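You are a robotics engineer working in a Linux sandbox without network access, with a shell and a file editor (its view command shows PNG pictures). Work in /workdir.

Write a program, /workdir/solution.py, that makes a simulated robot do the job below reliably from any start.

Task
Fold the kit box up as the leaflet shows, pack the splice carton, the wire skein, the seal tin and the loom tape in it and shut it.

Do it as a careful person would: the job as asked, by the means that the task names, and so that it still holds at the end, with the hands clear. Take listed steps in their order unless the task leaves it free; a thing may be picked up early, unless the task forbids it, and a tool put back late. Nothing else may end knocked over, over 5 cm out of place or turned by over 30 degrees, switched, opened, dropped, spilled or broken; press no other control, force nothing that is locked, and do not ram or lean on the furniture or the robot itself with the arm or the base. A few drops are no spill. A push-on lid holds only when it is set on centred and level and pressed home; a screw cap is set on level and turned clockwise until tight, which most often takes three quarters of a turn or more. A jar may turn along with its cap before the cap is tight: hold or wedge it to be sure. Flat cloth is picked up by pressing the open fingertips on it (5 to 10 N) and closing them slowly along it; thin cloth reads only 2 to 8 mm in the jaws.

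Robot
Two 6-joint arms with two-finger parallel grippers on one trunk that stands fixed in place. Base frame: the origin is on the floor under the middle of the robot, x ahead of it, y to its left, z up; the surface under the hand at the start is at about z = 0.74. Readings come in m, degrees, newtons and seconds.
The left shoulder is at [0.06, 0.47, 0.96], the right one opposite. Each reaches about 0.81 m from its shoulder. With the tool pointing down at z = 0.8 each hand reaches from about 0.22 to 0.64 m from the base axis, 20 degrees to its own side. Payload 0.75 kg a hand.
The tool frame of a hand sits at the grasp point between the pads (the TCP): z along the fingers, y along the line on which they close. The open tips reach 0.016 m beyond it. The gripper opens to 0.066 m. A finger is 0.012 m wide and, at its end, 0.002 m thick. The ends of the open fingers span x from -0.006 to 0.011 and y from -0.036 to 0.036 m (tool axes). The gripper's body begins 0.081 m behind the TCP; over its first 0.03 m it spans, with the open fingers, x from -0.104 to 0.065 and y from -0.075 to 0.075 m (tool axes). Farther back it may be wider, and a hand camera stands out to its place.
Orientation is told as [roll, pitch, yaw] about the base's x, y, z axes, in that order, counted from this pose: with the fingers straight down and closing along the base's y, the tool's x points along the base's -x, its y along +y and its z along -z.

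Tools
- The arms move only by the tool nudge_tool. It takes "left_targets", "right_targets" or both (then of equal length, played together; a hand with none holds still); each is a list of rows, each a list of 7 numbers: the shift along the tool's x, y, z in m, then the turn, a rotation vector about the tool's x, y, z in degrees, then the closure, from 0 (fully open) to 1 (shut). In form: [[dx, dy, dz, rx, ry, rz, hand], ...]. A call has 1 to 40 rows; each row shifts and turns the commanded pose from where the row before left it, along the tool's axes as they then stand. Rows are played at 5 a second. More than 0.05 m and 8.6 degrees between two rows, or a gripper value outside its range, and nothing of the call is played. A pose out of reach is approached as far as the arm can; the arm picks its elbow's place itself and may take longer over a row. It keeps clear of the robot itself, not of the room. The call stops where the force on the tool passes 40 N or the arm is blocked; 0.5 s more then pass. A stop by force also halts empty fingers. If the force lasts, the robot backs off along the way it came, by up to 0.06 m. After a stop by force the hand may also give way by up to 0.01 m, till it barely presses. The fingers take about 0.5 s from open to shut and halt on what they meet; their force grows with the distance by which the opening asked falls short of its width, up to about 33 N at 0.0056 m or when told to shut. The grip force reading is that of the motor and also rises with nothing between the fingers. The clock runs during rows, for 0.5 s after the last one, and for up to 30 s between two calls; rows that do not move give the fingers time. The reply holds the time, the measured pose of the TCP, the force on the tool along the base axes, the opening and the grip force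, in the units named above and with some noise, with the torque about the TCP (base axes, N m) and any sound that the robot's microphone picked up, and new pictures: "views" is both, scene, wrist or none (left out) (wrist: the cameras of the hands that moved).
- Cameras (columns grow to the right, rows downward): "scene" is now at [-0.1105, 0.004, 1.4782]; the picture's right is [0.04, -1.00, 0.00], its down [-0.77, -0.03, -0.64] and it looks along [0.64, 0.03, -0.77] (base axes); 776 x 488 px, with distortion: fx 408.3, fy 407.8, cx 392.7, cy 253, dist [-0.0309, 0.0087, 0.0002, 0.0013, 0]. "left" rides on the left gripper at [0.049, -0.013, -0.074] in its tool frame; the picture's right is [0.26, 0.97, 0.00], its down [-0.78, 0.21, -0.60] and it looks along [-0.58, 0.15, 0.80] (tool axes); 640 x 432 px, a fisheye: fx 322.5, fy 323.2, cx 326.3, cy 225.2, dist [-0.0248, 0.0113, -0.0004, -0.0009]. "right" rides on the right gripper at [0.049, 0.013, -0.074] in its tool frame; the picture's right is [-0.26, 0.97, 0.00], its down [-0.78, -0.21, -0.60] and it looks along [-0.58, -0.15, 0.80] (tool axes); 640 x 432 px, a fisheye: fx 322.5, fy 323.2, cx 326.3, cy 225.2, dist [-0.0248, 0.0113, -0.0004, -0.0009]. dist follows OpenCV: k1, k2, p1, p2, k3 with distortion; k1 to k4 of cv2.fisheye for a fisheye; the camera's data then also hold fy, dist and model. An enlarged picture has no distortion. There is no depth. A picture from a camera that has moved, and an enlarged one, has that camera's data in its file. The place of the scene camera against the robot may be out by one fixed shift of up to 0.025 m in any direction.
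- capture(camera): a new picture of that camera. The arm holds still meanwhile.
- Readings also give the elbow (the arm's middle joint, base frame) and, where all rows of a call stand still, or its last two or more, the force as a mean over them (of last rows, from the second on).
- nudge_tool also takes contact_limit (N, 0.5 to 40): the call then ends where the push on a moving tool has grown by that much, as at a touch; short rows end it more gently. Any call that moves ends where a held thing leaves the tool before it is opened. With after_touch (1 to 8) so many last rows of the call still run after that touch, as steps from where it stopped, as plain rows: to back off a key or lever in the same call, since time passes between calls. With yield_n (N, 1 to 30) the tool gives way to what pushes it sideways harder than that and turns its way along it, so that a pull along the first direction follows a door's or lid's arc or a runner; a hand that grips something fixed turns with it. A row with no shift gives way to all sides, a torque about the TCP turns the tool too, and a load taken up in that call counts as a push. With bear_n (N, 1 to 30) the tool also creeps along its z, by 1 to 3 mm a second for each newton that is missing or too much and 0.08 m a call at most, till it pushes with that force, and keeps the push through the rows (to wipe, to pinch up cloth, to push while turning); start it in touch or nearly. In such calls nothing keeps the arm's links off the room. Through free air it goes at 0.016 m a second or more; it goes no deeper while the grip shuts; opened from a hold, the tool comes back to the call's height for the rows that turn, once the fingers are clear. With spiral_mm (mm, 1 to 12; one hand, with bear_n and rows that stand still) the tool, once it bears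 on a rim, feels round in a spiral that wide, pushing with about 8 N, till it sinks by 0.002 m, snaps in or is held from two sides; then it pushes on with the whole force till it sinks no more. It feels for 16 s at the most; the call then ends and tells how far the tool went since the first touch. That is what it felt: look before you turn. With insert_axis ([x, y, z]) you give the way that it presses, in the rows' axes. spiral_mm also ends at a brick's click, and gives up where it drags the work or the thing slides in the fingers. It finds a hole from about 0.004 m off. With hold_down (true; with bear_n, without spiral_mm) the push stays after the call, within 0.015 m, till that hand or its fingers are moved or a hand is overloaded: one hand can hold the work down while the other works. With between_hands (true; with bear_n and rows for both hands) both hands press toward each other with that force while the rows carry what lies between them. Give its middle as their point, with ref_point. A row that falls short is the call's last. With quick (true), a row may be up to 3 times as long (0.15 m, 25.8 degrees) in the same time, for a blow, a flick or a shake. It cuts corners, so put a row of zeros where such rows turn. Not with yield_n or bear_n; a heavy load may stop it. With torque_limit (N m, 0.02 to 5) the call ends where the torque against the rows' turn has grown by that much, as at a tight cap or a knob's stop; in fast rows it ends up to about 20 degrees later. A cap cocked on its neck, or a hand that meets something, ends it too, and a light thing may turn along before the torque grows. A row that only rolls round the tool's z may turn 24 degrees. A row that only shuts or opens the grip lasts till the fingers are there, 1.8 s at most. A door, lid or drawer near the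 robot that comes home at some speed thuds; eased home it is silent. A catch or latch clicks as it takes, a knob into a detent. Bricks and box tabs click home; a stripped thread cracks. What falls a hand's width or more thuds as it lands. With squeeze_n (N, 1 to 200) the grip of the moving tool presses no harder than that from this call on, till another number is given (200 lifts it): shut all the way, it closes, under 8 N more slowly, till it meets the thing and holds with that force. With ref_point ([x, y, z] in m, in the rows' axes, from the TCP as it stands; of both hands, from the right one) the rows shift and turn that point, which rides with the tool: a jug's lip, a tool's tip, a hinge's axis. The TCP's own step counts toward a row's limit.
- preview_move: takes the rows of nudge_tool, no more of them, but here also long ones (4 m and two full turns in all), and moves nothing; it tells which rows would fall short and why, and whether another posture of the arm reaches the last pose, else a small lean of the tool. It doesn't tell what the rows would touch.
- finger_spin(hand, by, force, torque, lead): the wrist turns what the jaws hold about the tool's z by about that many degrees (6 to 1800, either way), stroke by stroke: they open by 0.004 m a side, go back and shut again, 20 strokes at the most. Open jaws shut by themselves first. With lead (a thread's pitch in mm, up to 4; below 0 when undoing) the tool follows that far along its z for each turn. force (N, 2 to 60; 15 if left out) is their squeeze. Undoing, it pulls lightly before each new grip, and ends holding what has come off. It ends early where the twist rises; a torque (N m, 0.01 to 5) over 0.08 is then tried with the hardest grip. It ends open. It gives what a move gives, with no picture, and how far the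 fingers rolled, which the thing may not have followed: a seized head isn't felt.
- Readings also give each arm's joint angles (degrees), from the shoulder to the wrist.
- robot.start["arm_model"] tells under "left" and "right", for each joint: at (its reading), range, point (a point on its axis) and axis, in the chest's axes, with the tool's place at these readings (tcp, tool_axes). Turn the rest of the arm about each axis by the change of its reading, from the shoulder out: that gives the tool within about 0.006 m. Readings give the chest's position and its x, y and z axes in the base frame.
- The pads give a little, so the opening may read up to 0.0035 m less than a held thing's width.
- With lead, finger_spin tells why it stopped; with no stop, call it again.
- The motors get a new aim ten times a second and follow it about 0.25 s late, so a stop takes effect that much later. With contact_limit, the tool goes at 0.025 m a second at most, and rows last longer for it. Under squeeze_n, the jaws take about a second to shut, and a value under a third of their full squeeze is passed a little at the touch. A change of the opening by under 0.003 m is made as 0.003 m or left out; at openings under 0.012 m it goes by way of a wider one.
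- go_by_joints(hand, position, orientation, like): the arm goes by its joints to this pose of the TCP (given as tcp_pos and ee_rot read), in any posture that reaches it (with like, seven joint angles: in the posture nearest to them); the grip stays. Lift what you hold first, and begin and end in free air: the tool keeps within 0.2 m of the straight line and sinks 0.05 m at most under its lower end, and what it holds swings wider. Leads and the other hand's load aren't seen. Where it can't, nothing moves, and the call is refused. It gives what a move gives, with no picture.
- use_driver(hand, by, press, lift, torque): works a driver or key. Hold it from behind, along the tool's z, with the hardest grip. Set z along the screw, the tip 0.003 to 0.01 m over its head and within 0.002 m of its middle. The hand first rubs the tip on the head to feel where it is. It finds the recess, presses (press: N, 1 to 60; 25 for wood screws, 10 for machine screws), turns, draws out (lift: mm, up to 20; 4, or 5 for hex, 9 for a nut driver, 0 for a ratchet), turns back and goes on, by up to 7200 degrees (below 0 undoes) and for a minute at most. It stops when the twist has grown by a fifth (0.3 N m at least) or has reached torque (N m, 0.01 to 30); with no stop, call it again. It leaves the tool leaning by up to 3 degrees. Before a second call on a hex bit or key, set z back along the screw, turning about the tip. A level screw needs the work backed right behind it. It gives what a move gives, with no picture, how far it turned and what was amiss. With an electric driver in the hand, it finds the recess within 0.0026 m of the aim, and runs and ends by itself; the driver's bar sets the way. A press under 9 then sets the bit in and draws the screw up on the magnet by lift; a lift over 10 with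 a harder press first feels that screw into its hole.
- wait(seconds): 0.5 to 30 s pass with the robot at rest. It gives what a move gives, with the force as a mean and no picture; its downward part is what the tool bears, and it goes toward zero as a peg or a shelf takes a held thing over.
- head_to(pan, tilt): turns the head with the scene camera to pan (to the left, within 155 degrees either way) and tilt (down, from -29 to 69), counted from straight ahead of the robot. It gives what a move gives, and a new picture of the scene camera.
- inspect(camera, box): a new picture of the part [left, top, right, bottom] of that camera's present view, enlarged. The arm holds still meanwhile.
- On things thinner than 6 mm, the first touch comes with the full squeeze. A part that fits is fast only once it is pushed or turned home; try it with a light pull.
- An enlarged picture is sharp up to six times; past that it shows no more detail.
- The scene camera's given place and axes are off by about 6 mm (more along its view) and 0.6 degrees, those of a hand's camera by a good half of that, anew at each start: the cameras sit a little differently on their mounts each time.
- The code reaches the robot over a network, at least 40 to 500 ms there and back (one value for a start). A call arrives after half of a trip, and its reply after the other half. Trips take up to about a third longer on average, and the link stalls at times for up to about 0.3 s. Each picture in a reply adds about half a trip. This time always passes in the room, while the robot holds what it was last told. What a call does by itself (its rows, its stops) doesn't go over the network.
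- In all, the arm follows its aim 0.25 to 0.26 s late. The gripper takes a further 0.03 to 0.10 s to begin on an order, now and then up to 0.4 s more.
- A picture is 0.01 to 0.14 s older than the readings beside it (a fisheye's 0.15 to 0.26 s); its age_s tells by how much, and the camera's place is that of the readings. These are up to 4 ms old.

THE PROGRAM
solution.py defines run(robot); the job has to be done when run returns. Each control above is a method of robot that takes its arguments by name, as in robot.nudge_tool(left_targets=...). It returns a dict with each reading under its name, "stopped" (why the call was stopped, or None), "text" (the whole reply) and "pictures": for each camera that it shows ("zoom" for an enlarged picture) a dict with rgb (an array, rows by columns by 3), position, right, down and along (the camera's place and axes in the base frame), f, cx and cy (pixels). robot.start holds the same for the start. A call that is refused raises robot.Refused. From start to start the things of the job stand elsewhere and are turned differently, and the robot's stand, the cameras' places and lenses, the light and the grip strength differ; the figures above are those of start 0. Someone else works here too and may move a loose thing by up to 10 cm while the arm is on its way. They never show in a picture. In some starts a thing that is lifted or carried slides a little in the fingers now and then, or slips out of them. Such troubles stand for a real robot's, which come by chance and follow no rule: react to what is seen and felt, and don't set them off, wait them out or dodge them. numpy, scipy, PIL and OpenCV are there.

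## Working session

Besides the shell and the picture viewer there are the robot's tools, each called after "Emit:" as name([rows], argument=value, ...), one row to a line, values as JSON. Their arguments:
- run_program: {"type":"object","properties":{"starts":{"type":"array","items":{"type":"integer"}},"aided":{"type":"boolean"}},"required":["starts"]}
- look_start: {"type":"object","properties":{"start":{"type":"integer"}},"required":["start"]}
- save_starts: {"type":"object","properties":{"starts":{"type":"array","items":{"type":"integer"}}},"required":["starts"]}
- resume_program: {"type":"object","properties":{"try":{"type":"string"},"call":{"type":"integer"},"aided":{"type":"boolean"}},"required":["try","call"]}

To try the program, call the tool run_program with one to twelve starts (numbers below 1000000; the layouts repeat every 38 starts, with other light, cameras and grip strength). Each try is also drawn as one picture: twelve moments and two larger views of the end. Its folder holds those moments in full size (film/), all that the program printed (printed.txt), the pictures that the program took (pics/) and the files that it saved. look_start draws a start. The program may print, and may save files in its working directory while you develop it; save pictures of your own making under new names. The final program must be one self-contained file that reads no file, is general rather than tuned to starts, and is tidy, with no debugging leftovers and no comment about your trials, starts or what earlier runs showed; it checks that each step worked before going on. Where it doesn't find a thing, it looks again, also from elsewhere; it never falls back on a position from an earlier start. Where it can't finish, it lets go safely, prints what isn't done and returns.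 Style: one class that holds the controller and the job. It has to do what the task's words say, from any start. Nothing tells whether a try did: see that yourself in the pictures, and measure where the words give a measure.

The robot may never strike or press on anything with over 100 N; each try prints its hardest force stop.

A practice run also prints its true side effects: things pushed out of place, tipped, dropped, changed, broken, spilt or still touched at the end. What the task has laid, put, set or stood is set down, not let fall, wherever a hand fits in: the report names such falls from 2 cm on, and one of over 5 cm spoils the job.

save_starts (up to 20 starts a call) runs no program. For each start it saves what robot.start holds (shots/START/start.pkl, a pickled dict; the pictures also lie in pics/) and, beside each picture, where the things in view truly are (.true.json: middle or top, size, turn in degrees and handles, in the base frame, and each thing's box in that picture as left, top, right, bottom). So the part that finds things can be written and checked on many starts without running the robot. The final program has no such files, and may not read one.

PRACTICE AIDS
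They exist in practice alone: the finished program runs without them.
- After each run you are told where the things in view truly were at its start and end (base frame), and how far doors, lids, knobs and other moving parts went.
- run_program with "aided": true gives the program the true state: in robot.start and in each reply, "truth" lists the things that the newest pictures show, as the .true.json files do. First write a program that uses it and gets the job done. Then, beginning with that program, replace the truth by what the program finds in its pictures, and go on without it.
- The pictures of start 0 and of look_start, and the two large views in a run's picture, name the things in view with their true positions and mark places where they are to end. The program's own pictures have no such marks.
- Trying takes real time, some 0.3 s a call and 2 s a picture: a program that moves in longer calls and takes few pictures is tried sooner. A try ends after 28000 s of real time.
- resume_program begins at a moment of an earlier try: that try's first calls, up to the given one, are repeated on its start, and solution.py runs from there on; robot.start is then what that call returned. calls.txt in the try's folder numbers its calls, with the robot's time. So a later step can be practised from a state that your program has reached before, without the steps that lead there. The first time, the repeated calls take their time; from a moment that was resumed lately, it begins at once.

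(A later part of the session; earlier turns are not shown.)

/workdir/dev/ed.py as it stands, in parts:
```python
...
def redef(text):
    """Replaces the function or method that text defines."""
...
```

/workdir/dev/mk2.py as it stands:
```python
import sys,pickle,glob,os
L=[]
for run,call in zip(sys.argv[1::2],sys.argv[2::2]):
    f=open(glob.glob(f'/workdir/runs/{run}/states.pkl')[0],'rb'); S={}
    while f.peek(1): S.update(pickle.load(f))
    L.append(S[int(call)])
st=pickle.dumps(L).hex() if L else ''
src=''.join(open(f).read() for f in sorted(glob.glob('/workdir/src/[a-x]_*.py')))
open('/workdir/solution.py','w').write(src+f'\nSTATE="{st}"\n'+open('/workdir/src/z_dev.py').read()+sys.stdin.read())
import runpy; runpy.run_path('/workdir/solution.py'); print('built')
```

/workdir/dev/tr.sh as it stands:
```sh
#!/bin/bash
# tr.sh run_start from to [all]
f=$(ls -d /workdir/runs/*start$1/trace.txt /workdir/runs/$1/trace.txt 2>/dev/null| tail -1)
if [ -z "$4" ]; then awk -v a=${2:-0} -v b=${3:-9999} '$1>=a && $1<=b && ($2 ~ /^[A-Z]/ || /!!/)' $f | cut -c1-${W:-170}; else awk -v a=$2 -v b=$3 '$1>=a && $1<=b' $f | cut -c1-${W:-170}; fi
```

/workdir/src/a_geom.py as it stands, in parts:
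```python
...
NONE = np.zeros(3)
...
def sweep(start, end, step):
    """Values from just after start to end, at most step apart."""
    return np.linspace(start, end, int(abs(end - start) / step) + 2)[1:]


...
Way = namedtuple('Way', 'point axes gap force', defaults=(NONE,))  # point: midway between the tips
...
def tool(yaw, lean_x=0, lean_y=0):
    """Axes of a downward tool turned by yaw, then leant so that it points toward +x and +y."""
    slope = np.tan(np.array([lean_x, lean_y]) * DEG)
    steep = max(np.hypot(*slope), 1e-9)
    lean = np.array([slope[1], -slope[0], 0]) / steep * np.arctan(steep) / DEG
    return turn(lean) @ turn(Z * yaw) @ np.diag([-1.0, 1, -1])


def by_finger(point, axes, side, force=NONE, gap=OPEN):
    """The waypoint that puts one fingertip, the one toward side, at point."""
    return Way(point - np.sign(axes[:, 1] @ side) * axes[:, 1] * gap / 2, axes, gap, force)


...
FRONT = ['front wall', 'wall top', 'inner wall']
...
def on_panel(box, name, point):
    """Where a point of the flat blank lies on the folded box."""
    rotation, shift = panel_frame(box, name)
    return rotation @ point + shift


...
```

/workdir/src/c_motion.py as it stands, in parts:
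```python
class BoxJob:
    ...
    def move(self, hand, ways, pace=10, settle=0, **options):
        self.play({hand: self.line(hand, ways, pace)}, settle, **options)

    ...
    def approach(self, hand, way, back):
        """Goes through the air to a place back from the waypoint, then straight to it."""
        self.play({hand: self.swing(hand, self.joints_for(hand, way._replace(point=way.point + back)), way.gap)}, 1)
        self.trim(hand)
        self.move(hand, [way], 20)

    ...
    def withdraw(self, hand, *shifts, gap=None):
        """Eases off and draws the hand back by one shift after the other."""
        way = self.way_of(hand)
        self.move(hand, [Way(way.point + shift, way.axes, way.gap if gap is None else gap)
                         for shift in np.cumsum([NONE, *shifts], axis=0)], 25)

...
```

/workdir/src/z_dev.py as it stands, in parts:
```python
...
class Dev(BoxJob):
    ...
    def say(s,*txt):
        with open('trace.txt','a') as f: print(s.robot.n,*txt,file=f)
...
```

```bash
cd /workdir && python3 - <<'EOF'
import sys; sys.path.insert(0,'/workdir/dev'); from ed import *
redef('''
    def seat_tabs(self, hand):
        """Squeezes the double wall low down, so that the tabs ride over the floor. Strokes with the lightest squeeze
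        that keeps the wall shut then draw them into their slots."""
        def way(height, gap, push=0):
            return Way(-93 * Y + height * Z, tool(0), gap, -push * Z)

        def pinch(height, squeezes):
            for squeeze in squeezes:
                self.move(hand, [way(height, 0)], settle=6, squeeze_n=squeeze)
                if self.reading[hand + '_finger_gap'] < 0.0098:
                    break
            return squeeze

        self.move(hand, [way(10, 20)])
        pinch(10, [200] * 3)
        for height in (36, 33, 30):
            self.move(hand, [way(14, 15)] * 2 + [way(height, 15)])
            self.move(hand, [way(14, 0, pinch(height, (5, 8, 12, 17))), way(14, 0)], 2)
            if self.clicks:
                break
        self.move(hand, [way(14, 28)], settle=3, squeeze_n=200)
        self.withdraw(hand, 70 * Z)
        self.box.update(dict.fromkeys(FRONT, 90 if self.clicks else 52))
''')
EOF
cat > dev/exp.py <<'EOF'
def run(robot):
    j=Dev(robot); h=hand=j.front; self=j
    def raising(fold, force, back=0):
        end = on_panel({'front wall': fold, 'wall top': 0, 'inner wall': 0}, 'inner wall', -196 * Y - 2 * Z)
        return leading(end[1] - back, end[2] - np.interp(fold, (50, 80), (16, 10)), 25, min(fold, 46), force * Y)
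    def leading(y, z, lean, gap, force=NONE):
        return by_finger(y * Y + z * Z, tool(0, 0, lean), Y, force, gap)
    rest = self.box['front wall']
    self.approach(hand, raising(rest, 0, 12), 30 * Z - 10 * Y)
    self.move(hand, [raising(rest, 0), *(raising(fold, 1) for fold in sweep(rest, 90, 8)), leading(-82, 89, 30, 46, 2 * Y), leading(-67, 79, 35, 50, Y - Z)])
    for y,z,f in ((-53,61,2),(-70,80,0),(-85,80,0),(-72,68,1),(-66,58,3),(-63,52,4),(-62,47,4),(-60,40,4)):
        self.say('TO',y,z); self.move(hand,[leading(y,z,35,50,-f*Z)],6)
    self.move(hand, [leading(-57, 33, 32, 50, -4 * Z)],4)
    self.move(hand, [leading(-61, 26, 24, 42, -3 * Z)], 4, settle=2)
    self.move(hand, [leading(-70, 18, 15, 30, -2 * Z), leading(-71, 10, 0, 28, -2 * Z)], 5)
    j.seat_tabs(h)
EOF
python3 dev/mk2.py 093_start8 203 093_start6 244 < dev/exp.py
```

```text
built
```

Emit:
resume_program(try="runs/093_start8", call=203, aided=true)

```text
start 8: the program ran to its end; ended at 514 s after 36 calls; force stops 0; side effects: none; picture: runs/096_start8/film.png
truly, at the start (base frame, m): kit box middle [0.501, -0.039, 0.741], turned 1.0 degrees; splice carton middle [0.649, -0.238, 0.75], turned 176.0 degrees; kit box inside top [0.501, -0.037, 0.743], turned 1.0 degrees; wire skein middle [0.598, 0.382, 0.749], turned -158.0 degrees; seal tin middle [0.538, -0.469, 0.749], turned 56.0 degrees; loom tape middle [0.491, -0.349, 0.749], turned -8.0 degrees; kit box inner wall middle [0.504, -0.214, 0.741], turned to 0.0 degrees (shut 90.0, open 0.0); kit box left front ear middle [0.388, -0.163, 0.741], turned to -0.0 degrees (shut 90.0, open 0.0); kit box wall top middle [0.504, -0.187, 0.741], turned to -0.0 degrees (shut 90.0, open 0.0); kit box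 front wall middle [0.503, -0.16, 0.741], turned to -0.0 degrees (shut 90.0, open 0.0); kit box left back ear middle [0.384, 0.079, 0.741], turned to 0.0 degrees (shut 90.0, open 0.0); kit box right front ear middle [0.619, -0.159, 0.741], turned to -0.0 degrees (shut 90.0, open 0.0); kit box left side middle [0.385, -0.041, 0.741], turned to 0.0 degrees (shut 90.0, open 0.0); kit box left lid wing middle [0.391, 0.199, 0.741], turned to 0.0 degrees (shut 90.0, open 0.0); kit box back wall middle [0.499, 0.082, 0.741], turned to -0.0 degrees (shut 90.0, open 0.0); kit box right side middle [0.617, -0.037, 0.741], turned to 0.0 degrees (shut 90.0, open 0.0)
truly, at the end (base frame, m): kit box middle [0.41, -0.058, 0.741], turned -3.0 degrees; splice carton middle [0.625, -0.408, 0.75], turned 151.0 degrees; kit box inside top [0.41, -0.056, 0.743], turned -3.0 degrees; wire skein middle [0.649, 0.425, 0.749], turned -89.0 degrees; seal tin middle [0.538, -0.469, 0.749], turned 56.0 degrees; loom tape middle [0.489, -0.399, 0.749], turned -14.0 degrees; kit box back wall middle [0.415, 0.063, 0.742], turned to 0.0 degrees (shut 90.0, open 0.0); kit box inner wall middle [0.405, -0.163, 0.795], turned to 72.1 degrees (shut 90.0, open 0.0); kit box left back ear middle [0.348, 0.038, 0.767], turned to 90.0 degrees (shut 90.0, open 0.0); kit box right back ear middle [0.482, 0.034, 0.769], turned to 86.1 degrees (shut 90.0, open 0.0); kit box wall top middle [0.404, -0.184, 0.783], turned to 33.9 degrees (shut 90.0, open 0.0); kit box front wall middle [0.405, -0.169, 0.76], turned to 51.5 degrees (shut 90.0, open 0.0); kit box right front ear middle [0.472, -0.156, 0.77], turned to 85.8 degrees (shut 90.0, open 0.0); kit box left front ear middle [0.342, -0.149, 0.767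], turned to 88.6 degrees (shut 90.0, open 0.0); kit box left side middle [0.317, -0.054, 0.766], turned to 87.7 degrees (shut 90.0, open 0.0); kit box right side middle [0.505, -0.062, 0.765], turned to 81.3 degrees (shut 90.0, open 0.0)
truly, parts that move: kit box inner wall turns from 90 (shut) to 0 (open) degrees: 0 at the start, 0 to 120.9 on the way, 72.1 at the end; kit box left front ear turns from 90 (shut) to 0 (open) degrees: -0 at the start, -0 to 112.5 on the way, 88.6 at the end; kit box wall top turns from 90 (shut) to 0 (open) degrees: -0 at the start, -0 to 60.3 on the way, 33.9 at the end; kit box front wall turns from 90 (shut) to 0 (open) degrees: -0 at the start, -0 to 92.8 on the way, 51.5 at the end; kit box left back ear turns from 90 (shut) to 0 (open) degrees: 0 at the start, 0 to 90.4 on the way, 90 at the end; kit box right front ear turns from 90 (shut) to 0 (open) degrees: -0 at the start, -0 to 107.3 on the way, 85.8 at the end; kit box left side turns from 90 (shut) to 0 (open) degrees: 0 at the start, 0 to 88.1 on the way, 87.7 at the end; kit box left lid wing turns from 90 (shut) to 0 (open) degrees: 0 at the start, 0 to 0 on the way, 0 at the end
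```

Emit:
resume_program(try="runs/093_start6", call=244, aided=true)

```text
start 6: the program ran to its end; ended at 534 s after 37 calls; force stops 0; side effects: rk box is still touched; picture: runs/097_start6/film.png
truly, at the start (base frame, m): kit box middle [0.506, 0.009, 0.741], turned -12.0 degrees; splice carton middle [0.518, -0.403, 0.75], turned -83.0 degrees; kit box inside top [0.507, 0.011, 0.743], turned -12.0 degrees; wire skein middle [0.414, 0.434, 0.749], turned 155.0 degrees; seal tin middle [0.506, -0.29, 0.749], turned 58.0 degrees; loom tape middle [0.426, -0.368, 0.749], turned -85.0 degrees; kit box left side middle [0.394, 0.034, 0.741], turned to 0.0 degrees (shut 90.0, open 0.0); kit box inner wall middle [0.469, -0.162, 0.741], turned to 0.0 degrees (shut 90.0, open 0.0); kit box left front ear middle [0.367, -0.085, 0.741], turned to -0.0 degrees (shut 90.0, open 0.0); kit box left back ear middle [0.42, 0.152, 0.741], turned to 0.0 degrees (shut 90.0, open 0.0); kit box wall top middle [0.475, -0.135, 0.741], turned to -0.0 degrees (shut 90.0, open 0.0); kit box front wall middle [0.481, -0.109, 0.741], turned to -0.0 degrees (shut 90.0, open 0.0); kit box back wall middle [0.532, 0.127, 0.741], turned to -0.0 degrees (shut 90.0, open 0.0); kit box right front ear middle [0.593, -0.135, 0.741], turned to -0.0 degrees (shut 90.0, open 0.0); kit box left lid wing middle [0.455, 0.266, 0.741], turned to 0.0 degrees (shut 90.0, open 0.0); kit box right side middle [0.619, -0.016, 0.741], turned to 0.0 degrees (shut 90.0, open 0.0)
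truly, at the end (base frame, m): kit box middle [0.433, -0.05, 0.741], turned 0.0 degrees; splice carton middle [0.518, -0.403, 0.75], turned -83.0 degrees; kit box inside top [0.433, -0.048, 0.743], turned 0.0 degrees; wire skein middle [0.663, 0.434, 0.749], turned 168.0 degrees; seal tin middle [0.612, -0.401, 0.749], turned 46.0 degrees; loom tape middle [0.424, -0.402, 0.749], turned -90.0 degrees; kit box inner wall middle [0.433, -0.155, 0.795], turned to 72.6 degrees (shut 90.0, open 0.0); kit box back wall middle [0.434, 0.071, 0.742], turned to 0.0 degrees (shut 90.0, open 0.0); kit box wall top middle [0.433, -0.176, 0.783], turned to 33.3 degrees (shut 90.0, open 0.0); kit box left back ear middle [0.368, 0.043, 0.767], turned to 92.0 degrees (shut 90.0, open 0.0); kit box right back ear middle [0.502, 0.046, 0.769], turned to 85.2 degrees (shut 90.0, open 0.0); kit box front wall middle [0.433, -0.161, 0.76], turned to 51.5 degrees (shut 90.0, open 0.0); kit box right front ear middle [0.499, -0.145, 0.769], turned to 85.8 degrees (shut 90.0, open 0.0); kit box left front ear middle [0.369, -0.144, 0.767], turned to 88.0 degrees (shut 90.0, open 0.0); kit box left side middle [0.34, -0.049, 0.766], turned to 86.7 degrees (shut 90.0, open 0.0); kit box right side middle [0.528, -0.05, 0.765], turned to 82.1 degrees (shut 90.0, open 0.0)
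truly, parts that move: kit box left side turns from 90 (shut) to 0 (open) degrees: 0 at the start, 0 to 88 on the way, 86.7 at the end; kit box inner wall turns from 90 (shut) to 0 (open) degrees: 0 at the start, 0 to 123.3 on the way, 72.6 at the end; kit box left front ear turns from 90 (shut) to 0 (open) degrees: -0 at the start, -0 to 112.7 on the way, 88 at the end; kit box left back ear turns from 90 (shut) to 0 (open) degrees: 0 at the start, 0 to 92.1 on the way, 92 at the end; kit box wall top turns from 90 (shut) to 0 (open) degrees: -0 at the start, -0 to 59.8 on the way, 33.3 at the end; kit box front wall turns from 90 (shut) to 0 (open) degrees: -0 at the start, -0 to 93.1 on the way, 51.5 at the end; kit box back wall turns from 90 (shut) to 0 (open) degrees: -0 at the start, -0 to 0.3 on the way, 0 at the end; kit box right front ear turns from 90 (shut) to 0 (open) degrees: -0 at the start, -0 to 108.5 on the way, 85.8 at the end
```

```bash
cd /workdir; W=150 dev/tr.sh 8 200 300 a; W=150 dev/tr.sh 6 240 300 a
```

```text
204   approac r 0,-222,48 e0,-1,0 F0,0,2 g23.4 | 
205   approac r 1,-212,18 e1,-1,1 F-1,0,1 g23.4 | 
206   run r 1,-89,67 e1,-1,2 F-1,-1,5 g49.8 | iW=13 wT=28 fW=93 ffE=102 nfE=112
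206 TO -53 61
207   run r 1,-76,49 e1,-3,2 F-4,-4,9 g50.4 | wT=58 ffE=107 fS=81
207 TO -70 80
208   run r 1,-92,66 e1,-1,0 F2,0,-1 g49.8 | iW=6 wT=42 fW=87 ffE=91 nfE=90
208 TO -85 80
209   run r 1,-107,66 e1,-2,1 F2,1,0 g49.8 | wT=40 fW=79 ffE=87 nfE=89
209 TO -72 68
210   run r 3,-94,56 e3,-1,2 F-2,-2,5 g50.1 | wT=48 fW=89 ffE=95 nfE=94
210 TO -66 58
211   run r 3,-86,47 e3,0,3 F-3,-2,8 g50.7 | wT=57 iW=13 fW=91 ffE=99 nfE=99 fS=83
211 TO -63 52
212   run r 3,-85,40 e3,-1,2 F-4,-3,8 g50.4 | iW=31
212 TO -62 47
213   run r 3,-85,36 e3,-2,3 F-4,-5,13 g50.1 | wT=53 iW=45 ffE=98 nfE=98
213 TO -60 40
214   run r 4,-84,27 e4,-3,1 F-2,-1,7 g50.4 | iW=62 ffE=95 nfE=95 nS=85 fS=85
215   run r 3,-81,20 e3,-3,1 F-1,-1,6 g50.4 | wT=55 iW=68
216   run r 2,-81,18 e2,-1,1 F-1,0,4 g42.9 | fW=89 iW=74 wT=58 ffE=92 nfE=92
219   run r 0,-86,11 e0,0,0 F0,1,3 g28.2 !!['stopped in row 1 (right hand): the held thing left the tool; the commanded pose is now the measured one']
219 DO seat_tabs
220   seat_ta r 0,-92,11 e0,1,1 F2,2,-1 g20.7 | iW=109 wT=55 Y=-51
221   pinch r 0,-93,11 e0,0,1 F2,2,1 g8.4 | iW=120 wT=59 Y=-46
222   seat_ta r -1,-95,34 e-1,-2,-2 F1,0,-4 g14.4 | iW=119 wT=53 bW=7 X=409 Y=-52 TI=7
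223   pinch r 1,-95,36 e1,-2,0 F1,-1,-3 g13.5 | 
224   pinch r 1,-95,37 e1,-2,1 F3,0,-3 g12.0 | iW=121 X=410
225   pinch r 2,-96,37 e2,-3,1 F2,-1,-3 g9.9 | wT=58
226   pinch r 2,-96,37 e2,-3,1 F0,0,-4 g9.6 | 
227   seat_ta r 2,-93,14 e2,0,0 F2,1,-2 g8.4 | iW=119 wT=60 bW=0 Y=-47 TI=1
228   seat_ta r -1,-93,32 e-1,0,-1 F2,2,-3 g15.3 | wT=52 bW=6 Y=-51 TI=6
229   pinch r 0,-94,34 e0,-1,1 F2,1,-2 g12.3 | iW=121
230   pinch r 1,-94,34 e1,-1,1 F2,0,-2 g11.1 | wT=55
231   pinch r 1,-95,35 e1,-2,2 F0,0,-4 g9.3 | wT=59
232   seat_ta r 1,-94,15 e1,-1,1 F-1,0,-2 g8.4 | iW=119 bW=-0 Y=-47 TI=1
233   seat_ta r -1,-93,30 e-1,0,0 F0,2,-3 g15.3 | iW=116 wT=54 bW=5 Y=-51 TI=5
234   pinch r 0,-94,31 e0,-1,1 F1,1,-3 g12.9 | iW=120
235   pinch r 1,-94,32 e1,-1,2 F1,0,-3 g10.8 | 
236   pinch r 1,-95,33 e1,-2,3 F0,0,-4 g9.3 | wT=59
237   seat_ta r 2,-93,16 e2,0,2 F1,1,-2 g8.7 | wT=60 bW=-0 Y=-47 TI=1
238   seat_ta r 2,-92,16 e2,1,2 F0,1,-2 g28.2 | iW=105 wT=47 Y=-54
239   withdra r 1,-95,85 e1,-2,1 F0,0,-2 g27.6 | iW=72 wT=34 fW=52 ffE=86 fS=82 Y=-58
245   approac r 1,-221,49 e1,0,2 F0,1,2 g22.3 | 
246   approac r 0,-212,19 e0,-1,2 F-1,-1,1 g22.3 | 
247   run r 0,-89,67 e0,-1,3 F0,-1,4 g49.6 | iW=14 wT=25 fW=93 ffE=104 nfE=111
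247 TO -53 61
248   run r 0,-77,49 e0,-4,2 F-4,-4,5 g49.9 | wT=57 ffE=108 nfE=113 nS=81 fS=80
248 TO -70 80
249   run r 1,-93,66 e1,-3,0 F2,1,-2 g49.6 | iW=5 wT=36 fW=90 ffE=94 nfE=93
249 TO -85 80
250   run r 1,-107,68 e1,-1,2 F3,1,0 g49.8 | fW=80 ffE=88 nfE=88
250 TO -72 68
251   run r 1,-95,56 e1,-2,2 F-3,-3,4 g49.9 | wT=41 fW=91 ffE=97 nfE=96
251 TO -66 58
252   run r 2,-89,48 e2,-2,5 F-3,-4,11 g50.3 | wT=49 iW=16 ffE=99 nfE=100
252 TO -63 52
253   run r 2,-87,40 e2,-4,3 F-4,-4,10 g50.3 | wT=45 iW=43
253 TO -62 47
254   run r 2,-87,39 e2,-4,6 F-5,-7,14 g50.3 | iW=46 fS=82
254 TO -60 40
255   run r 4,-82,32 e4,-1,7 F-1,-3,13 g50.5 | wT=38 iW=67 ffE=96 nfE=96 nS=83
256   run r 3,-80,23 e3,-2,3 F-2,-1,9 g50.5 | wT=43 iW=78 ffE=94 nfE=94 fS=84
257   run r 2,-81,20 e2,-1,3 F-1,0,7 g43.0 | fW=89 iW=88 ffE=91 nfE=91 nS=84
259   run r 0,-84,13 e0,1,3 F-1,-1,4 g26.2 | iW=107 wT=49 ffE=90 nfE=90 nS=87 fS=86
259 DO seat_tabs
260   seat_ta r 0,-88,13 e0,5,3 F3,5,-2 g20.8 | iW=115 Y=-50
261   pinch r 0,-91,13 e0,2,3 F0,3,-1 g7.9 | iW=121 wT=58
262   seat_ta r -4,-89,36 e-4,4,0 F0,2,-3 g15.1 | wT=45 iW=113
263   pinch r -4,-89,37 e-4,4,1 F0,2,0 g15.1 | 
264   pinch r -3,-90,37 e-3,3,1 F0,1,0 g12.6 | iW=119
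265   pinch r -3,-90,38 e-3,3,2 F-1,2,0 g10.8 | iW=123
266   pinch r -3,-90,38 e-3,3,2 F-1,1,1 g10.0 | 
267   seat_ta r -3,-91,14 e-3,2,0 F-3,-1,-7 g8.4 | iW=120 wT=60 nS=88 fS=88
268   seat_ta r -2,-89,34 e-2,4,1 F0,3,-2 g15.0 | wT=46 iW=114
269   pinch r -2,-89,35 e-2,4,2 F-1,2,0 g15.0 | 
270   pinch r -2,-90,35 e-2,3,2 F-1,1,0 g11.5 | iW=122
271   pinch r -2,-90,36 e-2,3,3 F1,2,0 g10.6 | 
272   pinch r -2,-91,36 e-2,2,3 F-1,0,1 g9.2 | wT=52
273   seat_ta r -2,-91,16 e-2,2,2 F-3,0,0 g8.4 | iW=120 wT=60
274   seat_ta r -2,-89,32 e-2,4,2 F0,1,-3 g14.4 | wT=48 iW=116
275   pinch r 0,-90,36 e0,3,6 F2,3,-4 g12.7 | wT=45 iW=118
276   pinch r 0,-90,36 e0,3,6 F1,3,-4 g12.7 | 
277   pinch r 0,-90,36 e0,3,6 F1,2,-4 g10.6 | wT=47 iW=122
278   pinch r 1,-91,36 e1,2,6 F1,2,-4 g9.2 | wT=51
279   seat_ta r 1,-91,18 e1,2,4 F-3,-1,-4 g8.3 | iW=120 wT=60
280   seat_ta r 2,-88,21 e2,5,7 F-1,1,0 g28.6 | iW=107 wT=49
281   withdra r 1,-96,86 e1,-3,2 F-1,0,-1 g28.3 | iW=73 wT=33 fW=52 ffE=86 nfE=88 fS=82
```

```bash
cd /workdir && python3 - <<'EOF'
import sys; sys.path.insert(0,'/workdir/dev'); from ed import *
sub('dev/exp.py','''    for y,z,f in ((-53,61,2),(-70,80,0),(-85,80,0),(-72,68,1),(-66,58,3),(-63,52,4),(-62,47,4),(-60,40,4)):
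        self.say('TO',y,z); self.move(hand,[leading(y,z,35,50,-f*Z)],6)
    self.move(hand, [leading(-57, 33, 32, 50, -4 * Z)],4)
''','''    for y,z,b,f in ((-53,62,0,2),(-60,58,2,3),(-63,52,2,4),(-63,46,2,4),(-62,40,2,4)):
        self.say('TO',y,z); self.move(hand,[leading(y,z,35,50,-f*Z-b*Y)],6)
    self.move(hand, [leading(-60, 33, 32, 50, -4 * Z - Y)],4)
''')
EOF
python3 dev/mk2.py 093_start8 203 093_start6 244 < dev/exp.py
```

```text
built
```

Emit:
resume_program(try="runs/093_start8", call=203, aided=true)

```text
start 8: the program ran to its end; ended at 482 s after 21 calls; force stops 0; side effects: rk box is still touched; picture: runs/098_start8/film.png
truly, at the start (base frame, m): kit box middle [0.501, -0.039, 0.741], turned 1.0 degrees; splice carton middle [0.649, -0.238, 0.75], turned 176.0 degrees; kit box inside top [0.501, -0.037, 0.743], turned 1.0 degrees; wire skein middle [0.598, 0.382, 0.749], turned -158.0 degrees; seal tin middle [0.538, -0.469, 0.749], turned 56.0 degrees; loom tape middle [0.491, -0.349, 0.749], turned -8.0 degrees; kit box inner wall middle [0.504, -0.214, 0.741], turned to 0.0 degrees (shut 90.0, open 0.0); kit box left front ear middle [0.388, -0.163, 0.741], turned to -0.0 degrees (shut 90.0, open 0.0); kit box wall top middle [0.504, -0.187, 0.741], turned to -0.0 degrees (shut 90.0, open 0.0); kit box front wall middle [0.503, -0.16, 0.741], turned to -0.0 degrees (shut 90.0, open 0.0); kit box left back ear middle [0.384, 0.079, 0.741], turned to 0.0 degrees (shut 90.0, open 0.0); kit box right front ear middle [0.619, -0.159, 0.741], turned to -0.0 degrees (shut 90.0, open 0.0); kit box left side middle [0.385, -0.041, 0.741], turned to 0.0 degrees (shut 90.0, open 0.0); kit box left lid wing middle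 [0.391, 0.199, 0.741], turned to 0.0 degrees (shut 90.0, open 0.0); kit box back wall middle [0.499, 0.082, 0.741], turned to -0.0 degrees (shut 90.0, open 0.0); kit box right side middle [0.617, -0.037, 0.741], turned to 0.0 degrees (shut 90.0, open 0.0)
truly, at the end (base frame, m): kit box middle [0.411, -0.048, 0.741], turned -2.0 degrees; splice carton middle [0.625, -0.408, 0.75], turned 151.0 degrees; kit box inside top [0.411, -0.046, 0.743], turned -2.0 degrees; wire skein middle [0.649, 0.425, 0.749], turned -89.0 degrees; seal tin middle [0.538, -0.469, 0.749], turned 56.0 degrees; loom tape middle [0.489, -0.399, 0.749], turned -14.0 degrees; kit box wall top middle [0.408, -0.141, 0.79], turned to 79.3 degrees (shut 90.0, open 0.0); kit box back wall middle [0.415, 0.073, 0.742], turned to 0.0 degrees (shut 90.0, open 0.0); kit box left back ear middle [0.349, 0.047, 0.766], turned to 90.4 degrees (shut 90.0, open 0.0); kit box right back ear middle [0.479, 0.045, 0.766], turned to 86.4 degrees (shut 90.0, open 0.0); kit box inner wall middle [0.408, -0.138, 0.767], turned to 99.7 degrees (shut 90.0, open 0.0); kit box front wall middle [0.408, -0.145, 0.766], turned to 89.5 degrees (shut 90.0, open 0.0); kit box right front ear middle [0.471, -0.143, 0.766], turned to 89.6 degrees (shut 90.0, open 0.0); kit box left front ear middle [0.345, -0.139, 0.766], turned to 89.6 degrees (shut 90.0, open 0.0); kit box left side middle [0.319, -0.045, 0.766], turned to 88.8 degrees (shut 90.0, open 0.0); kit box right side middle [0.503, -0.051, 0.766], turned to 88.8 degrees (shut 90.0, open 0.0)
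truly, parts that move: kit box inner wall turns from 90 (shut) to 0 (open) degrees: 0 at the start, 0 to 113.6 on the way, 99.7 at the end; kit box left front ear turns from 90 (shut) to 0 (open) degrees: -0 at the start, -0 to 113.2 on the way, 89.6 at the end; kit box wall top turns from 90 (shut) to 0 (open) degrees: -0 at the start, -0 to 89.9 on the way, 79.3 at the end; kit box front wall turns from 90 (shut) to 0 (open) degrees: -0 at the start, -0 to 92.8 on the way, 89.5 at the end; kit box left back ear turns from 90 (shut) to 0 (open) degrees: 0 at the start, 0 to 90.4 on the way, 90.4 at the end; kit box right front ear turns from 90 (shut) to 0 (open) degrees: -0 at the start, -0 to 107.2 on the way, 89.6 at the end; kit box left side turns from 90 (shut) to 0 (open) degrees: 0 at the start, 0 to 91.2 on the way, 88.8 at the end; kit box left lid wing turns from 90 (shut) to 0 (open) degrees: 0 at the start, 0 to 0 on the way, 0 at the end
```

Emit:
resume_program(try="runs/093_start6", call=244, aided=true)

```text
start 6: the program ran to its end; ended at 497 s after 19 calls; force stops 0; side effects: rk box is still touched; picture: runs/099_start6/film.png
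truly, at the start (base frame, m): kit box middle [0.506, 0.009, 0.741], turned -12.0 degrees; splice carton middle [0.518, -0.403, 0.75], turned -83.0 degrees; kit box inside top [0.507, 0.011, 0.743], turned -12.0 degrees; wire skein middle [0.414, 0.434, 0.749], turned 155.0 degrees; seal tin middle [0.506, -0.29, 0.749], turned 58.0 degrees; loom tape middle [0.426, -0.368, 0.749], turned -85.0 degrees; kit box left side middle [0.394, 0.034, 0.741], turned to 0.0 degrees (shut 90.0, open 0.0); kit box inner wall middle [0.469, -0.162, 0.741], turned to 0.0 degrees (shut 90.0, open 0.0); kit box left front ear middle [0.367, -0.085, 0.741], turned to -0.0 degrees (shut 90.0, open 0.0); kit box left back ear middle [0.42, 0.152, 0.741], turned to 0.0 degrees (shut 90.0, open 0.0); kit box wall top middle [0.475, -0.135, 0.741], turned to -0.0 degrees (shut 90.0, open 0.0); kit box front wall middle [0.481, -0.109, 0.741], turned to -0.0 degrees (shut 90.0, open 0.0); kit box back wall middle [0.532, 0.127, 0.741], turned to -0.0 degrees (shut 90.0, open 0.0); kit box right front ear middle [0.593, -0.135, 0.741], turned to -0.0 degrees (shut 90.0, open 0.0); kit box left lid wing middle [0.455, 0.266, 0.741], turned to 0.0 degrees (shut 90.0, open 0.0); kit box right side middle [0.619, -0.016, 0.741], turned to 0.0 degrees (shut 90.0, open 0.0)
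truly, at the end (base frame, m): kit box middle [0.432, -0.051, 0.741], turned -1.0 degrees; splice carton middle [0.518, -0.403, 0.75], turned -83.0 degrees; kit box inside top [0.432, -0.05, 0.743], turned -1.0 degrees; wire skein middle [0.663, 0.434, 0.749], turned 168.0 degrees; seal tin middle [0.612, -0.401, 0.749], turned 46.0 degrees; loom tape middle [0.424, -0.402, 0.749], turned -90.0 degrees; kit box wall top middle [0.43, -0.145, 0.79], turned to 78.6 degrees (shut 90.0, open 0.0); kit box back wall middle [0.434, 0.07, 0.741], turned to 0.0 degrees (shut 90.0, open 0.0); kit box left back ear middle [0.369, 0.042, 0.766], turned to 92.1 degrees (shut 90.0, open 0.0); kit box right back ear middle [0.499, 0.043, 0.766], turned to 85.3 degrees (shut 90.0, open 0.0); kit box inner wall middle [0.43, -0.141, 0.767], turned to 100.4 degrees (shut 90.0, open 0.0); kit box front wall middle [0.43, -0.148, 0.766], turned to 89.5 degrees (shut 90.0, open 0.0); kit box right front ear middle [0.493, -0.146, 0.766], turned to 89.6 degrees (shut 90.0, open 0.0); kit box left front ear middle [0.367, -0.143, 0.766], turned to 89.6 degrees (shut 90.0, open 0.0); kit box left side middle [0.34, -0.049, 0.766], turned to 88.8 degrees (shut 90.0, open 0.0); kit box right side middle [0.524, -0.053, 0.766], turned to 88.8 degrees (shut 90.0, open 0.0)
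truly, parts that move: kit box left side turns from 90 (shut) to 0 (open) degrees: 0 at the start, 0 to 91.5 on the way, 88.8 at the end; kit box inner wall turns from 90 (shut) to 0 (open) degrees: 0 at the start, 0 to 110.7 on the way, 100.4 at the end; kit box left front ear turns from 90 (shut) to 0 (open) degrees: -0 at the start, -0 to 112.6 on the way, 89.6 at the end; kit box left back ear turns from 90 (shut) to 0 (open) degrees: 0 at the start, 0 to 92.1 on the way, 92.1 at the end; kit box wall top turns from 90 (shut) to 0 (open) degrees: -0 at the start, -0 to 97.1 on the way, 78.6 at the end; kit box front wall turns from 90 (shut) to 0 (open) degrees: -0 at the start, -0 to 93 on the way, 89.5 at the end; kit box back wall turns from 90 (shut) to 0 (open) degrees: -0 at the start, -0 to 0.1 on the way, 0 at the end; kit box right front ear turns from 90 (shut) to 0 (open) degrees: -0 at the start, -0 to 107.2 on the way, 89.6 at the end
```

```bash
cd /workdir; W=150 dev/tr.sh 8 200 300 a; W=150 dev/tr.sh 6 240 300 a
```

```text
204   approac r 0,-222,48 e0,0,0 F0,0,2 g23.4 | 
205   approac r 1,-212,19 e1,-1,1 F-1,0,1 g23.4 | 
206   run r 2,-89,67 e2,-1,2 F0,-2,5 g50.1 | iW=13 wT=28 fW=93 ffE=102 nfE=113
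206 TO -53 62
207   run r 2,-76,49 e2,-3,2 F-3,-3,8 g50.7 | wT=57 ffE=107 fS=81
207 TO -60 58
208   run r 2,-81,45 e2,-1,1 F0,2,7 g51.0 | wT=69 fW=86 ffE=103 nfE=99 fS=83
208 TO -63 52
209   run r 1,-87,36 e1,-4,-2 F0,2,6 g51.0 | wT=89 fW=78 ffE=94 nfE=90 nS=89 fS=89
209 TO -63 46
210   run r 1,-88,32 e1,-5,1 F-4,-2,13 g51.3 | iW=19 nS=90 fS=90
210 TO -62 40
211   run r 2,-85,27 e2,-3,1 F-5,-2,10 g51.0 | wT=84 fW=81 iW=30 ffE=97 nfE=94 fS=92
212   run r 4,-82,25 e4,-1,5 F-4,-3,13 g51.3 | wT=80 iW=38
213   run r 4,-80,23 e4,0,5 F-2,-2,12 g42.6 | iW=64 wT=64 fW=85 nfE=89 nS=88
215   run r -2,-86,10 e-2,-1,0 F-2,-1,0 g28.5 | iW=86 fW=88 wT=70 ffE=89 fS=88
215 DO seat_tabs
216   seat_ta r -1,-90,10 e-1,3,0 F3,5,-3 g18.9 | iW=91 wT=77
217   pinch r 0,-94,10 e0,-1,0 F1,0,0 g8.4 | iW=109 fW=90 wT=72
218   seat_ta r 0,-92,37 e0,1,1 F2,2,0 g15.9 | wT=65 iW=92 fW=88
219   pinch r 1,-93,37 e1,0,1 F1,2,1 g15.9 | 
220   pinch r 1,-93,37 e1,0,1 F1,1,-1 g14.4 | iW=94
221   pinch r 1,-94,38 e1,-1,2 F1,1,0 g8.4 | iW=114 fW=90
222   seat_ta r 1,-94,17 e1,-1,3 F-2,-2,-5 g8.7 !!['heard: click, click'] | iW=100 wT=80
223   seat_ta r 3,-92,19 e3,1,5 F0,0,-1 g27.9 | 
224   withdra r 1,-95,85 e1,-2,1 F1,0,-2 g27.9 | 
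245   approac r 1,-221,49 e1,0,2 F0,1,2 g22.3 | 
246   approac r 0,-212,19 e0,-1,2 F-1,-1,1 g22.3 | 
247   run r 0,-89,67 e0,-1,3 F0,-1,4 g49.6 | iW=14 wT=25 fW=93 ffE=104 nfE=111
247 TO -53 62
248   run r 0,-78,50 e0,-4,3 F-4,-3,5 g49.9 | wT=54 ffE=107 nS=81 fS=80
248 TO -60 58
249   run r 2,-83,46 e2,-2,2 F0,2,8 g50.5 | wT=60 nfE=106 fS=81
249 TO -63 52
250   run r 1,-85,39 e1,-2,2 F0,2,9 g50.7 | wT=74 fW=88 ffE=106 nfE=103 nS=85 fS=85
250 TO -63 46
251   run r 1,-88,32 e1,-5,1 F-1,1,8 g50.5 | wT=91 fW=84 ffE=101 nfE=98 nS=90 fS=91
251 TO -62 40
252   run r 2,-87,30 e2,-4,4 F-4,-4,15 g50.5 | wT=93
253   run r 5,-84,30 e5,-3,10 F-6,-5,20 g50.8 | 
255   run r 6,-79,30 e6,1,12 F-1,-2,17 g42.6 | wT=85 iW=29 fW=86 ffE=99 nfE=95
256   run r 0,-83,12 e0,2,2 F-3,-1,4 g27.8 | iW=57 fW=89 wT=97 ffE=90 nfE=90
256 DO seat_tabs
257   seat_ta r -2,-86,12 e-2,7,2 F6,8,-4 g22.3 | iW=67 wT=93
258   pinch r -1,-93,13 e-1,0,3 F2,2,-2 g8.3 | iW=108 wT=72 nS=88 fS=88
259   seat_ta r 0,-95,37 e0,-2,1 F0,1,-2 g15.1 | wT=70
260   pinch r 0,-93,38 e0,0,2 F0,2,-1 g8.5 | iW=111 fW=90
261   seat_ta r 3,-93,24 e3,0,10 F-5,-4,0 g8.7 !!['heard: click, click'] | wT=79 iW=101
262   seat_ta r 5,-91,25 e5,2,11 F0,0,0 g27.8 | 
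263   withdra r 0,-96,85 e0,-3,1 F-1,0,-2 g27.8 | 
```

```bash
cd /workdir && W=170 dev/tr.sh 093_start11 0 200 | grep -v "SEE\|AIM\|DO carry" | head -40; n=$(grep -m1 "STEP raising the far" runs/093_start11/trace.txt | cut -d' ' -f1); W=190 dev/tr.sh 093_start11 $n $((n+150)) a | grep "centre_\|hold" | head -30
```

```text
0 STEP finding the blank t=0
14 CAL edge 219.0 leaflet 609.0 {'left': array([ 0.2,  0. ,  0.1, -0. ,  0.9, -1. ]), 'right': array([ 0.3,  0.1,  0.4,  0.1, -2. ,  1.1])} [-8.7 12.8  0.  -0.   0.3  0.7
14 STEP making room t=36
17 THINGS rton [ 283.3 -324.2   16.5] tape [ 536.2 -231.2 -600. ]  tin [ 472.6 -366.4  600. ] kein [294.1 374.3  81.9]
57 STEP raising the far side t=122
58 LOOK 0.002 X=351(-1) Y=60(+1) YA=-39(+0) fS=-1 ffE=0(+0)
64   hold r 30,210,5 e0,0,2 F1,-1,6 g0.0 !!["right hand out of reach, approached as far as the arm can: row 8 (row 8: the arm would meet the robot's body; short by 0.005 
69 LOOK 0.003 X=291(-1) Y=73(+1) YA=-30(+0) fS=-2 ffE=-0(-0)
70 LOOK 0.002 X=291(-1) Y=73(+1) YA=-30(+0) fS=-2 ffE=-0(-0)
71 LOOK 0.002 X=291(-1) Y=73(+1) YA=-30(+0) fS=-2 ffE=-0(-0)
77   hold r 28,207,6 e-2,-3,3 F0,-1,6 g0.0 !!["right hand out of reach, approached as far as the arm can: row 8 (row 8: the arm would meet the robot's body; short by 0.00
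82 LOOK 0.003 X=303(-2) Y=68(+1) YA=-29(+0) fS=0 ffE=-0(-0)
83 LOOK 0.002 X=303(-1) Y=68(+1) YA=-29(+0) fS=0 ffE=-0(-0)
84 LOOK 0.002 X=304(-1) Y=68(+1) YA=-29(+0) fS=-2 ffE=-0(-0)
90   hold r 28,206,5 e-2,-4,2 F0,0,1 g0.0 !!["right hand out of reach, approached as far as the arm can: row 8 (row 8: the arm would meet the robot's body; short by 0.003
95 LOOK 0.003 X=304(-1) Y=71(+1) YA=-29(+0) fS=-2 ffE=-0(-0)
96 LOOK 0.003 X=304(-1) Y=71(+1) YA=-29(+0) fS=-2 ffE=-0(-0)
97 LOOK 0.002 X=304(-1) Y=71(+1) YA=-29(+0) fS=-2 ffE=0(+0)
103   hold r 29,209,5 e-1,-1,2 F1,-2,4 g0.0 !!["right hand out of reach, approached as far as the arm can: row 8 (row 8: the arm would meet the robot's body; short by 0.0
106 TROUBLE the box does not slide into place
107 PIC | 
112 STEP raising the far side t=234
113 LOOK 0.003 X=304(-1) Y=72(+1) YA=-29(+0) fS=-2 ffE=-1(-1)
114 LOOK 0.002 X=304(-1) Y=72(+1) YA=-29(+0) fS=-1 ffE=-1(-1)
115 LOOK 0.002 X=304(-1) Y=72(+1) YA=-29(+0) fS=-1 ffE=-0(-0)
121   hold r 28,207,5 e-2,-3,2 F0,1,2 g0.0 !!["right hand out of reach, approached as far as the arm can: row 8 (row 8: the arm would meet the robot's body; short by 0.00
126 LOOK 0.002 X=304(-1) Y=72(+1) YA=-29(+0) fS=-1 ffE=0(+0)
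127 LOOK 0.002 X=304(-1) Y=72(+1) YA=-29(+0) fS=-1 ffE=-1(-1)
128 LOOK 0.002 X=304(-1) Y=72(+1) YA=-29(+0) fS=-2 ffE=-0(-0)
134   hold r 29,210,5 e-1,0,2 F0,0,5 g0.0 !!["right hand out of reach, approached as far as the arm can: row 8 (row 8: the arm would meet the robot's body; short by 0.004
139 LOOK 0.003 X=309(-1) Y=70(+1) YA=-28(+0) fS=-2 ffE=0(+0)
140 LOOK 0.002 X=309(-1) Y=70(+1) YA=-28(+0) fS=-2 ffE=0(+0)
141 LOOK 0.002 X=309(-1) Y=70(+1) YA=-28(+0) fS=-2 ffE=0(+0)
147   hold r 28,207,5 e-2,-3,2 F0,0,3 g0.0 !!["right hand out of reach, approached as far as the arm can: row 8 (row 8: the arm would meet the robot's body; short by 0.00
152 LOOK 0.003 X=310(-1) Y=70(+1) YA=-27(+0) fS=-2 ffE=-1(-1)
153 LOOK 0.002 X=310(-1) Y=70(+1) YA=-27(+0) fS=-1 ffE=0(+0)
154 LOOK 0.002 X=310(-1) Y=70(+1) YA=-27(+0) fS=-1 ffE=-1(-1)
160   hold r 28,208,5 e-2,-2,2 F-1,1,3 g0.0 !!["right hand out of reach, approached as far as the arm can: row 9 (row 9: the arm would meet the robot's body; short by 0.0
163 TROUBLE the box does not slide into place
164 PIC | 
61   hold l 0,-164,2 e0,1,-1 F0,-1,11 g0.0 | 
64   hold r 30,210,5 e0,0,2 F1,-1,6 g0.0 !!["right hand out of reach, approached as far as the arm can: row 8 (row 8: the arm would meet the robot's body; short by 0.005 m and 1.0 degrees)"]
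65   centre_ l 4,-169,2 e4,-4,0 F4,0,4 g0.0 r 22,208,0 e-8,-2,-3 F-3,-2,0 g0.0 | X=292 Y=72 YA=-30
74   hold l 0,-163,2 e0,2,0 F2,-1,11 g0.0 | 
77   hold r 28,207,6 e-2,-3,3 F0,-1,6 g0.0 !!["right hand out of reach, approached as far as the arm can: row 8 (row 8: the arm would meet the robot's body; short by 0.003 m and 1.0 degrees)
78   centre_ l -3,-169,2 e-3,-4,-1 F-7,5,16 g0.0 r 15,195,-1 e-15,-15,-4 F-9,-2,7 g0.0 | X=304 Y=68
87   hold l 1,-166,2 e1,-1,-1 F-2,2,17 g0.0 | 
90   hold r 28,206,5 e-2,-4,2 F0,0,1 g0.0 !!["right hand out of reach, approached as far as the arm can: row 8 (row 8: the arm would meet the robot's body; short by 0.003 m and 0.0 degrees)"
91   centre_ l 1,-173,2 e1,-8,-1 F-5,5,14 g0.0 r 25,206,-1 e-5,-4,-4 F-3,-1,2 g0.0 | Y=71
100   hold l 1,-166,2 e1,-1,-1 F1,-1,12 g0.0 | 
103   hold r 29,209,5 e-1,-1,2 F1,-2,4 g0.0 !!["right hand out of reach, approached as far as the arm can: row 8 (row 8: the arm would meet the robot's body; short by 0.004 m and 1.0 degrees
104   centre_ l 2,-173,2 e2,-8,-1 F-3,6,14 g0.0 r 23,209,0 e-7,-1,-3 F-2,-3,0 g0.0 | 
118   hold l 1,-165,2 e1,0,-1 F-1,0,17 g0.0 | 
121   hold r 28,207,5 e-2,-3,2 F0,1,2 g0.0 !!["right hand out of reach, approached as far as the arm can: row 8 (row 8: the arm would meet the robot's body; short by 0.004 m and 1.0 degrees)
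122   centre_ l 1,-174,2 e1,-9,-1 F-6,7,19 g0.0 r 25,206,0 e-5,-4,-2 F-3,-3,1 g0.0 | 
131   hold l 1,-166,2 e1,-1,-1 F2,-2,15 g0.0 | 
134   hold r 29,210,5 e-1,0,2 F0,0,5 g0.0 !!["right hand out of reach, approached as far as the arm can: row 8 (row 8: the arm would meet the robot's body; short by 0.004 m and 1.0 degrees)"
135   centre_ l 3,-174,2 e3,-9,-1 F-4,7,15 g0.0 r 25,209,0 e-5,-1,-2 F-3,-3,2 g0.0 | X=310 YA=-28
144   hold l 1,-166,2 e1,-1,-1 F1,0,17 g0.0 | 
147   hold r 28,207,5 e-2,-3,2 F0,0,3 g0.0 !!["right hand out of reach, approached as far as the arm can: row 8 (row 8: the arm would meet the robot's body; short by 0.004 m and 0.0 degrees)
148   centre_ l 3,-174,2 e3,-9,-1 F-6,7,16 g0.0 r 23,207,0 e-7,-3,-3 F-3,-3,1 g0.0 | X=312
157   hold l 2,-166,2 e2,-1,0 F1,0,15 g0.0 | 
160   hold r 28,208,5 e-2,-2,2 F-1,1,3 g0.0 !!["right hand out of reach, approached as far as the arm can: row 9 (row 9: the arm would meet the robot's body; short by 0.005 m and 1.0 degrees
161   centre_ l 4,-175,2 e4,-10,-1 F-5,7,18 g0.0 r 25,207,-1 e-5,-3,-4 F-3,-3,0 g0.0 | X=315 YA=-26
175   hold l 0,-167,2 e0,-2,-1 F0,1,16 g0.0 | 
178   hold r 29,209,3 e-1,-1,0 F1,1,11 g0.0 | 
179   centre_ l 6,-173,2 e6,-8,-1 F-1,5,14 g0.0 r 17,200,2 e-13,-10,-1 F-9,-4,15 g0.0 | X=386 Y=53 YA=-5
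186   hold l 1,-165,2 e1,0,-1 F0,-1,16 g0.0 | 
189   hold r 30,209,2 e0,-1,-1 F2,2,16 g0.0 | 
190   centre_ l 8,-169,3 e8,-4,0 F5,-2,4 g0.0 r 18,206,2 e-12,-4,-1 F-7,-3,13 g0.0 | YA=-3
```

```bash
cd /workdir && cat src/f_things.py
```

```text
    # ---------------------------------------------------------------------------------- things

    def reaches(self, hand, way):
        """Whether the arm takes the waypoint with ease, and clear of the leaflet."""
        joints, (axes, origin) = self.joints_for(hand, way), self.frame()
        return ((joints > JOINT_LOW + 16).all() and (joints < JOINT_HIGH - 4).all() and joints[4] > 18
                and not self.at_leaflet(origin + (way.point + BODY @ way.axes.T) @ axes.T))

    def obstacles(self, but):
        """Points on the box and on the other things, in the box frame."""
        return self.local(np.vstack(self.on_box(self.box, FACES) + [
            solid(THINGS[name].body, place) for name, place in self.places.items() if name != but]))

    def pressing(self, hand, point, force=0):
        """The waypoint at which the shut fingers press on a point, leaning away from the shoulder as its distance asks."""
        away = (point - self.local(self.arm[hand].shoulder))[:2]
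        lean = np.interp(np.linalg.norm(away), (540, 720), (0, 45))
        return Way(point, turn(Z * bearing(away)) @ tool(0, lean), 0, -force * Z)

    def rake(self, hand, name):
        """Draws a thing toward the shoulder, with the fingertips on its top."""
        top = self.local(np.r_[self.places[name][:2], TABLE_Z + THINGS[name].body.top])
        way = self.pressing(hand, top, 4)
        self.approach(hand, self.pressing(hand, top + 12 * Z), 50 * Z)
        self.bear(hand, [way] + [way._replace(point=top + far * unit((self.local(self.arm[hand].shoulder) - top) * (1, 1, 0)))
                                 for far in (20, 45, 70, 95)])
        self.withdraw(hand, 70 * Z)

    def grips(self, hand, name, target, headings):
        """The waypoints at which to take a thing and to set it down, or None. The tool leans along the thing's length."""
        def ways(point, turns, axes, gap):
            each = [Way(point, turn(Z * heading) @ axes, gap) for heading in turns]
            return [way for way in each if all(self.reaches(hand, way._replace(point=point + up * Z)) for up in (0, 70))]

        def effort(pair):
            first, last = (self.joints_for(hand, way) for way in pair)
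            return abs(first - last)[3:].sum() + abs(first[5]) + 500 * sum(fouls(way, obstacles, -3) for way in pair)

        body, (x, y, yaw), obstacles = THINGS[name].body, self.places[name], self.obstacles(name)
        source = self.local(np.array([x, y, TABLE_Z + GRIP_HEIGHT]))
        source[2] += CARD * (abs(source[:2]).max() < 90)
        turns = bearing(turn(Z * yaw)[:, 0] @ self.frame()[0]) + np.arange(0, 360, 180 if body.length > body.width else 15)
        for lean in (0, 7, 14):
            pairs = [pair for axes in (tool(0, lean), tool(180, lean)) for pair in product(
                ways(source, turns, axes, OPEN), ways(target + GRIP_HEIGHT * Z, headings, axes, body.width + 9))]
            if pairs:
                return min(pairs, key=effort)
        return None

    def track(self, hand, name, first, last):
        """The lowest way for a carried thing over the box and the other things, straight or round their far side."""
        obstacles, shoulder, tracks = self.obstacles(name), self.local(self.arm[hand].shoulder), []
        for aside in (0, 40, 80, 120):
            points = np.linspace(first, last, 25)
            out = (points - shoulder) * (1, 1, 0)
            far = np.linalg.norm(out, axis=1)
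            points += out * (np.clip(580 - far, 0, aside * sin(np.linspace(0, 180, 25))) / far)[:, None]
            apart = np.linalg.norm(points[:, None, :2] - obstacles[:, :2], axis=2) - THINGS[name].body.length / 2
            points[:, 2] = np.maximum((obstacles[:, 2] + np.interp(apart, (25, 250), (22, -200))).max(1), 30)
            tracks.append(points)
        return min(tracks, key=lambda points: (points[:, 2] ** 2).mean())

    def aim_at(self, hand, name, target, headings):
        """Brings the hand down over a thing, by the hand's own camera. Returns the waypoints to take it and to set it down."""
        height = 90
        for _ in range(8):
            grips = self.grips(hand, name, target, headings)
            if grips is None:
                if np.linalg.norm(self.places[name][:2] - self.arm[hand].shoulder[:2]) < 500:
                    break
                self.rake(hand, name)
                self.find_things()
                continue
            over = backed(grips[0], height)
            self.play({hand: self.swing(hand, self.joints_for(hand, over), OPEN)}, 2, views='wrist')
            self.trim(hand)
            place = find_thing(self.hand_view(hand, self.reading['pictures'][hand], self.read_joints(hand)), name)
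            still = place is not None and np.linalg.norm((place - self.places[name])[:2]) < height / 4
            if place is not None:
                self.places[name] = place
            grips = self.grips(hand, name, target, headings)
            if still and grips and height < 90:
                return grips
            if height < 90:
                self.withdraw(hand, 60 * Z)
            if place is None:
                self.find_things()
            height = 30 if still and grips else 90
        raise RuntimeError(f'the {name} cannot be taken where it lies')

    def carry(self, name, target, headings):
        """Takes a thing with a light grip and sets it down at the target, turned to one of the headings."""
        hand = 'left' if self.places[name][1] > 0 else 'right'
        take, put = self.aim_at(hand, name, target, headings)
        self.move(hand, [backed(take, 25), take])
        if self.where(hand)[2] > take.point[2] + 7:
            raise RuntimeError(f'the fingers did not pass beside the {name}')
        self.move(hand, [take._replace(gap=0)], settle=5, squeeze_n=8)
        if not self.holds(hand):
            raise RuntimeError(f'the fingers missed the {name}')
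        track = self.track(hand, name, take.point, put.point)
        lift, over = self.line(hand, [Way(track[0], take.axes, 0)], 15), Way(track[-1], put.axes, 0)
        self.play({hand: lift + self.swing(hand, self.joints_for(hand, over), 0, lift[-1][0], track)}, loaded=True)
        self.trim(hand)
        self.move(hand, [put._replace(gap=0, force=-Z)], loaded=True)
        self.move(hand, [put], settle=3, squeeze_n=200)
        self.withdraw(hand, 75 * Z)
        axes, origin = self.frame()
        self.places[name] = np.r_[(origin + axes @ target)[:2], bearing(axes @ put.axes[:, 0])]
        self.park(hand)

    def holds(self, hand):
        """Whether the shut fingers have one of the things between them."""
        return self.aim[hand].gap == 0 and self.reading[hand + '_finger_gap'] > 0.025
```

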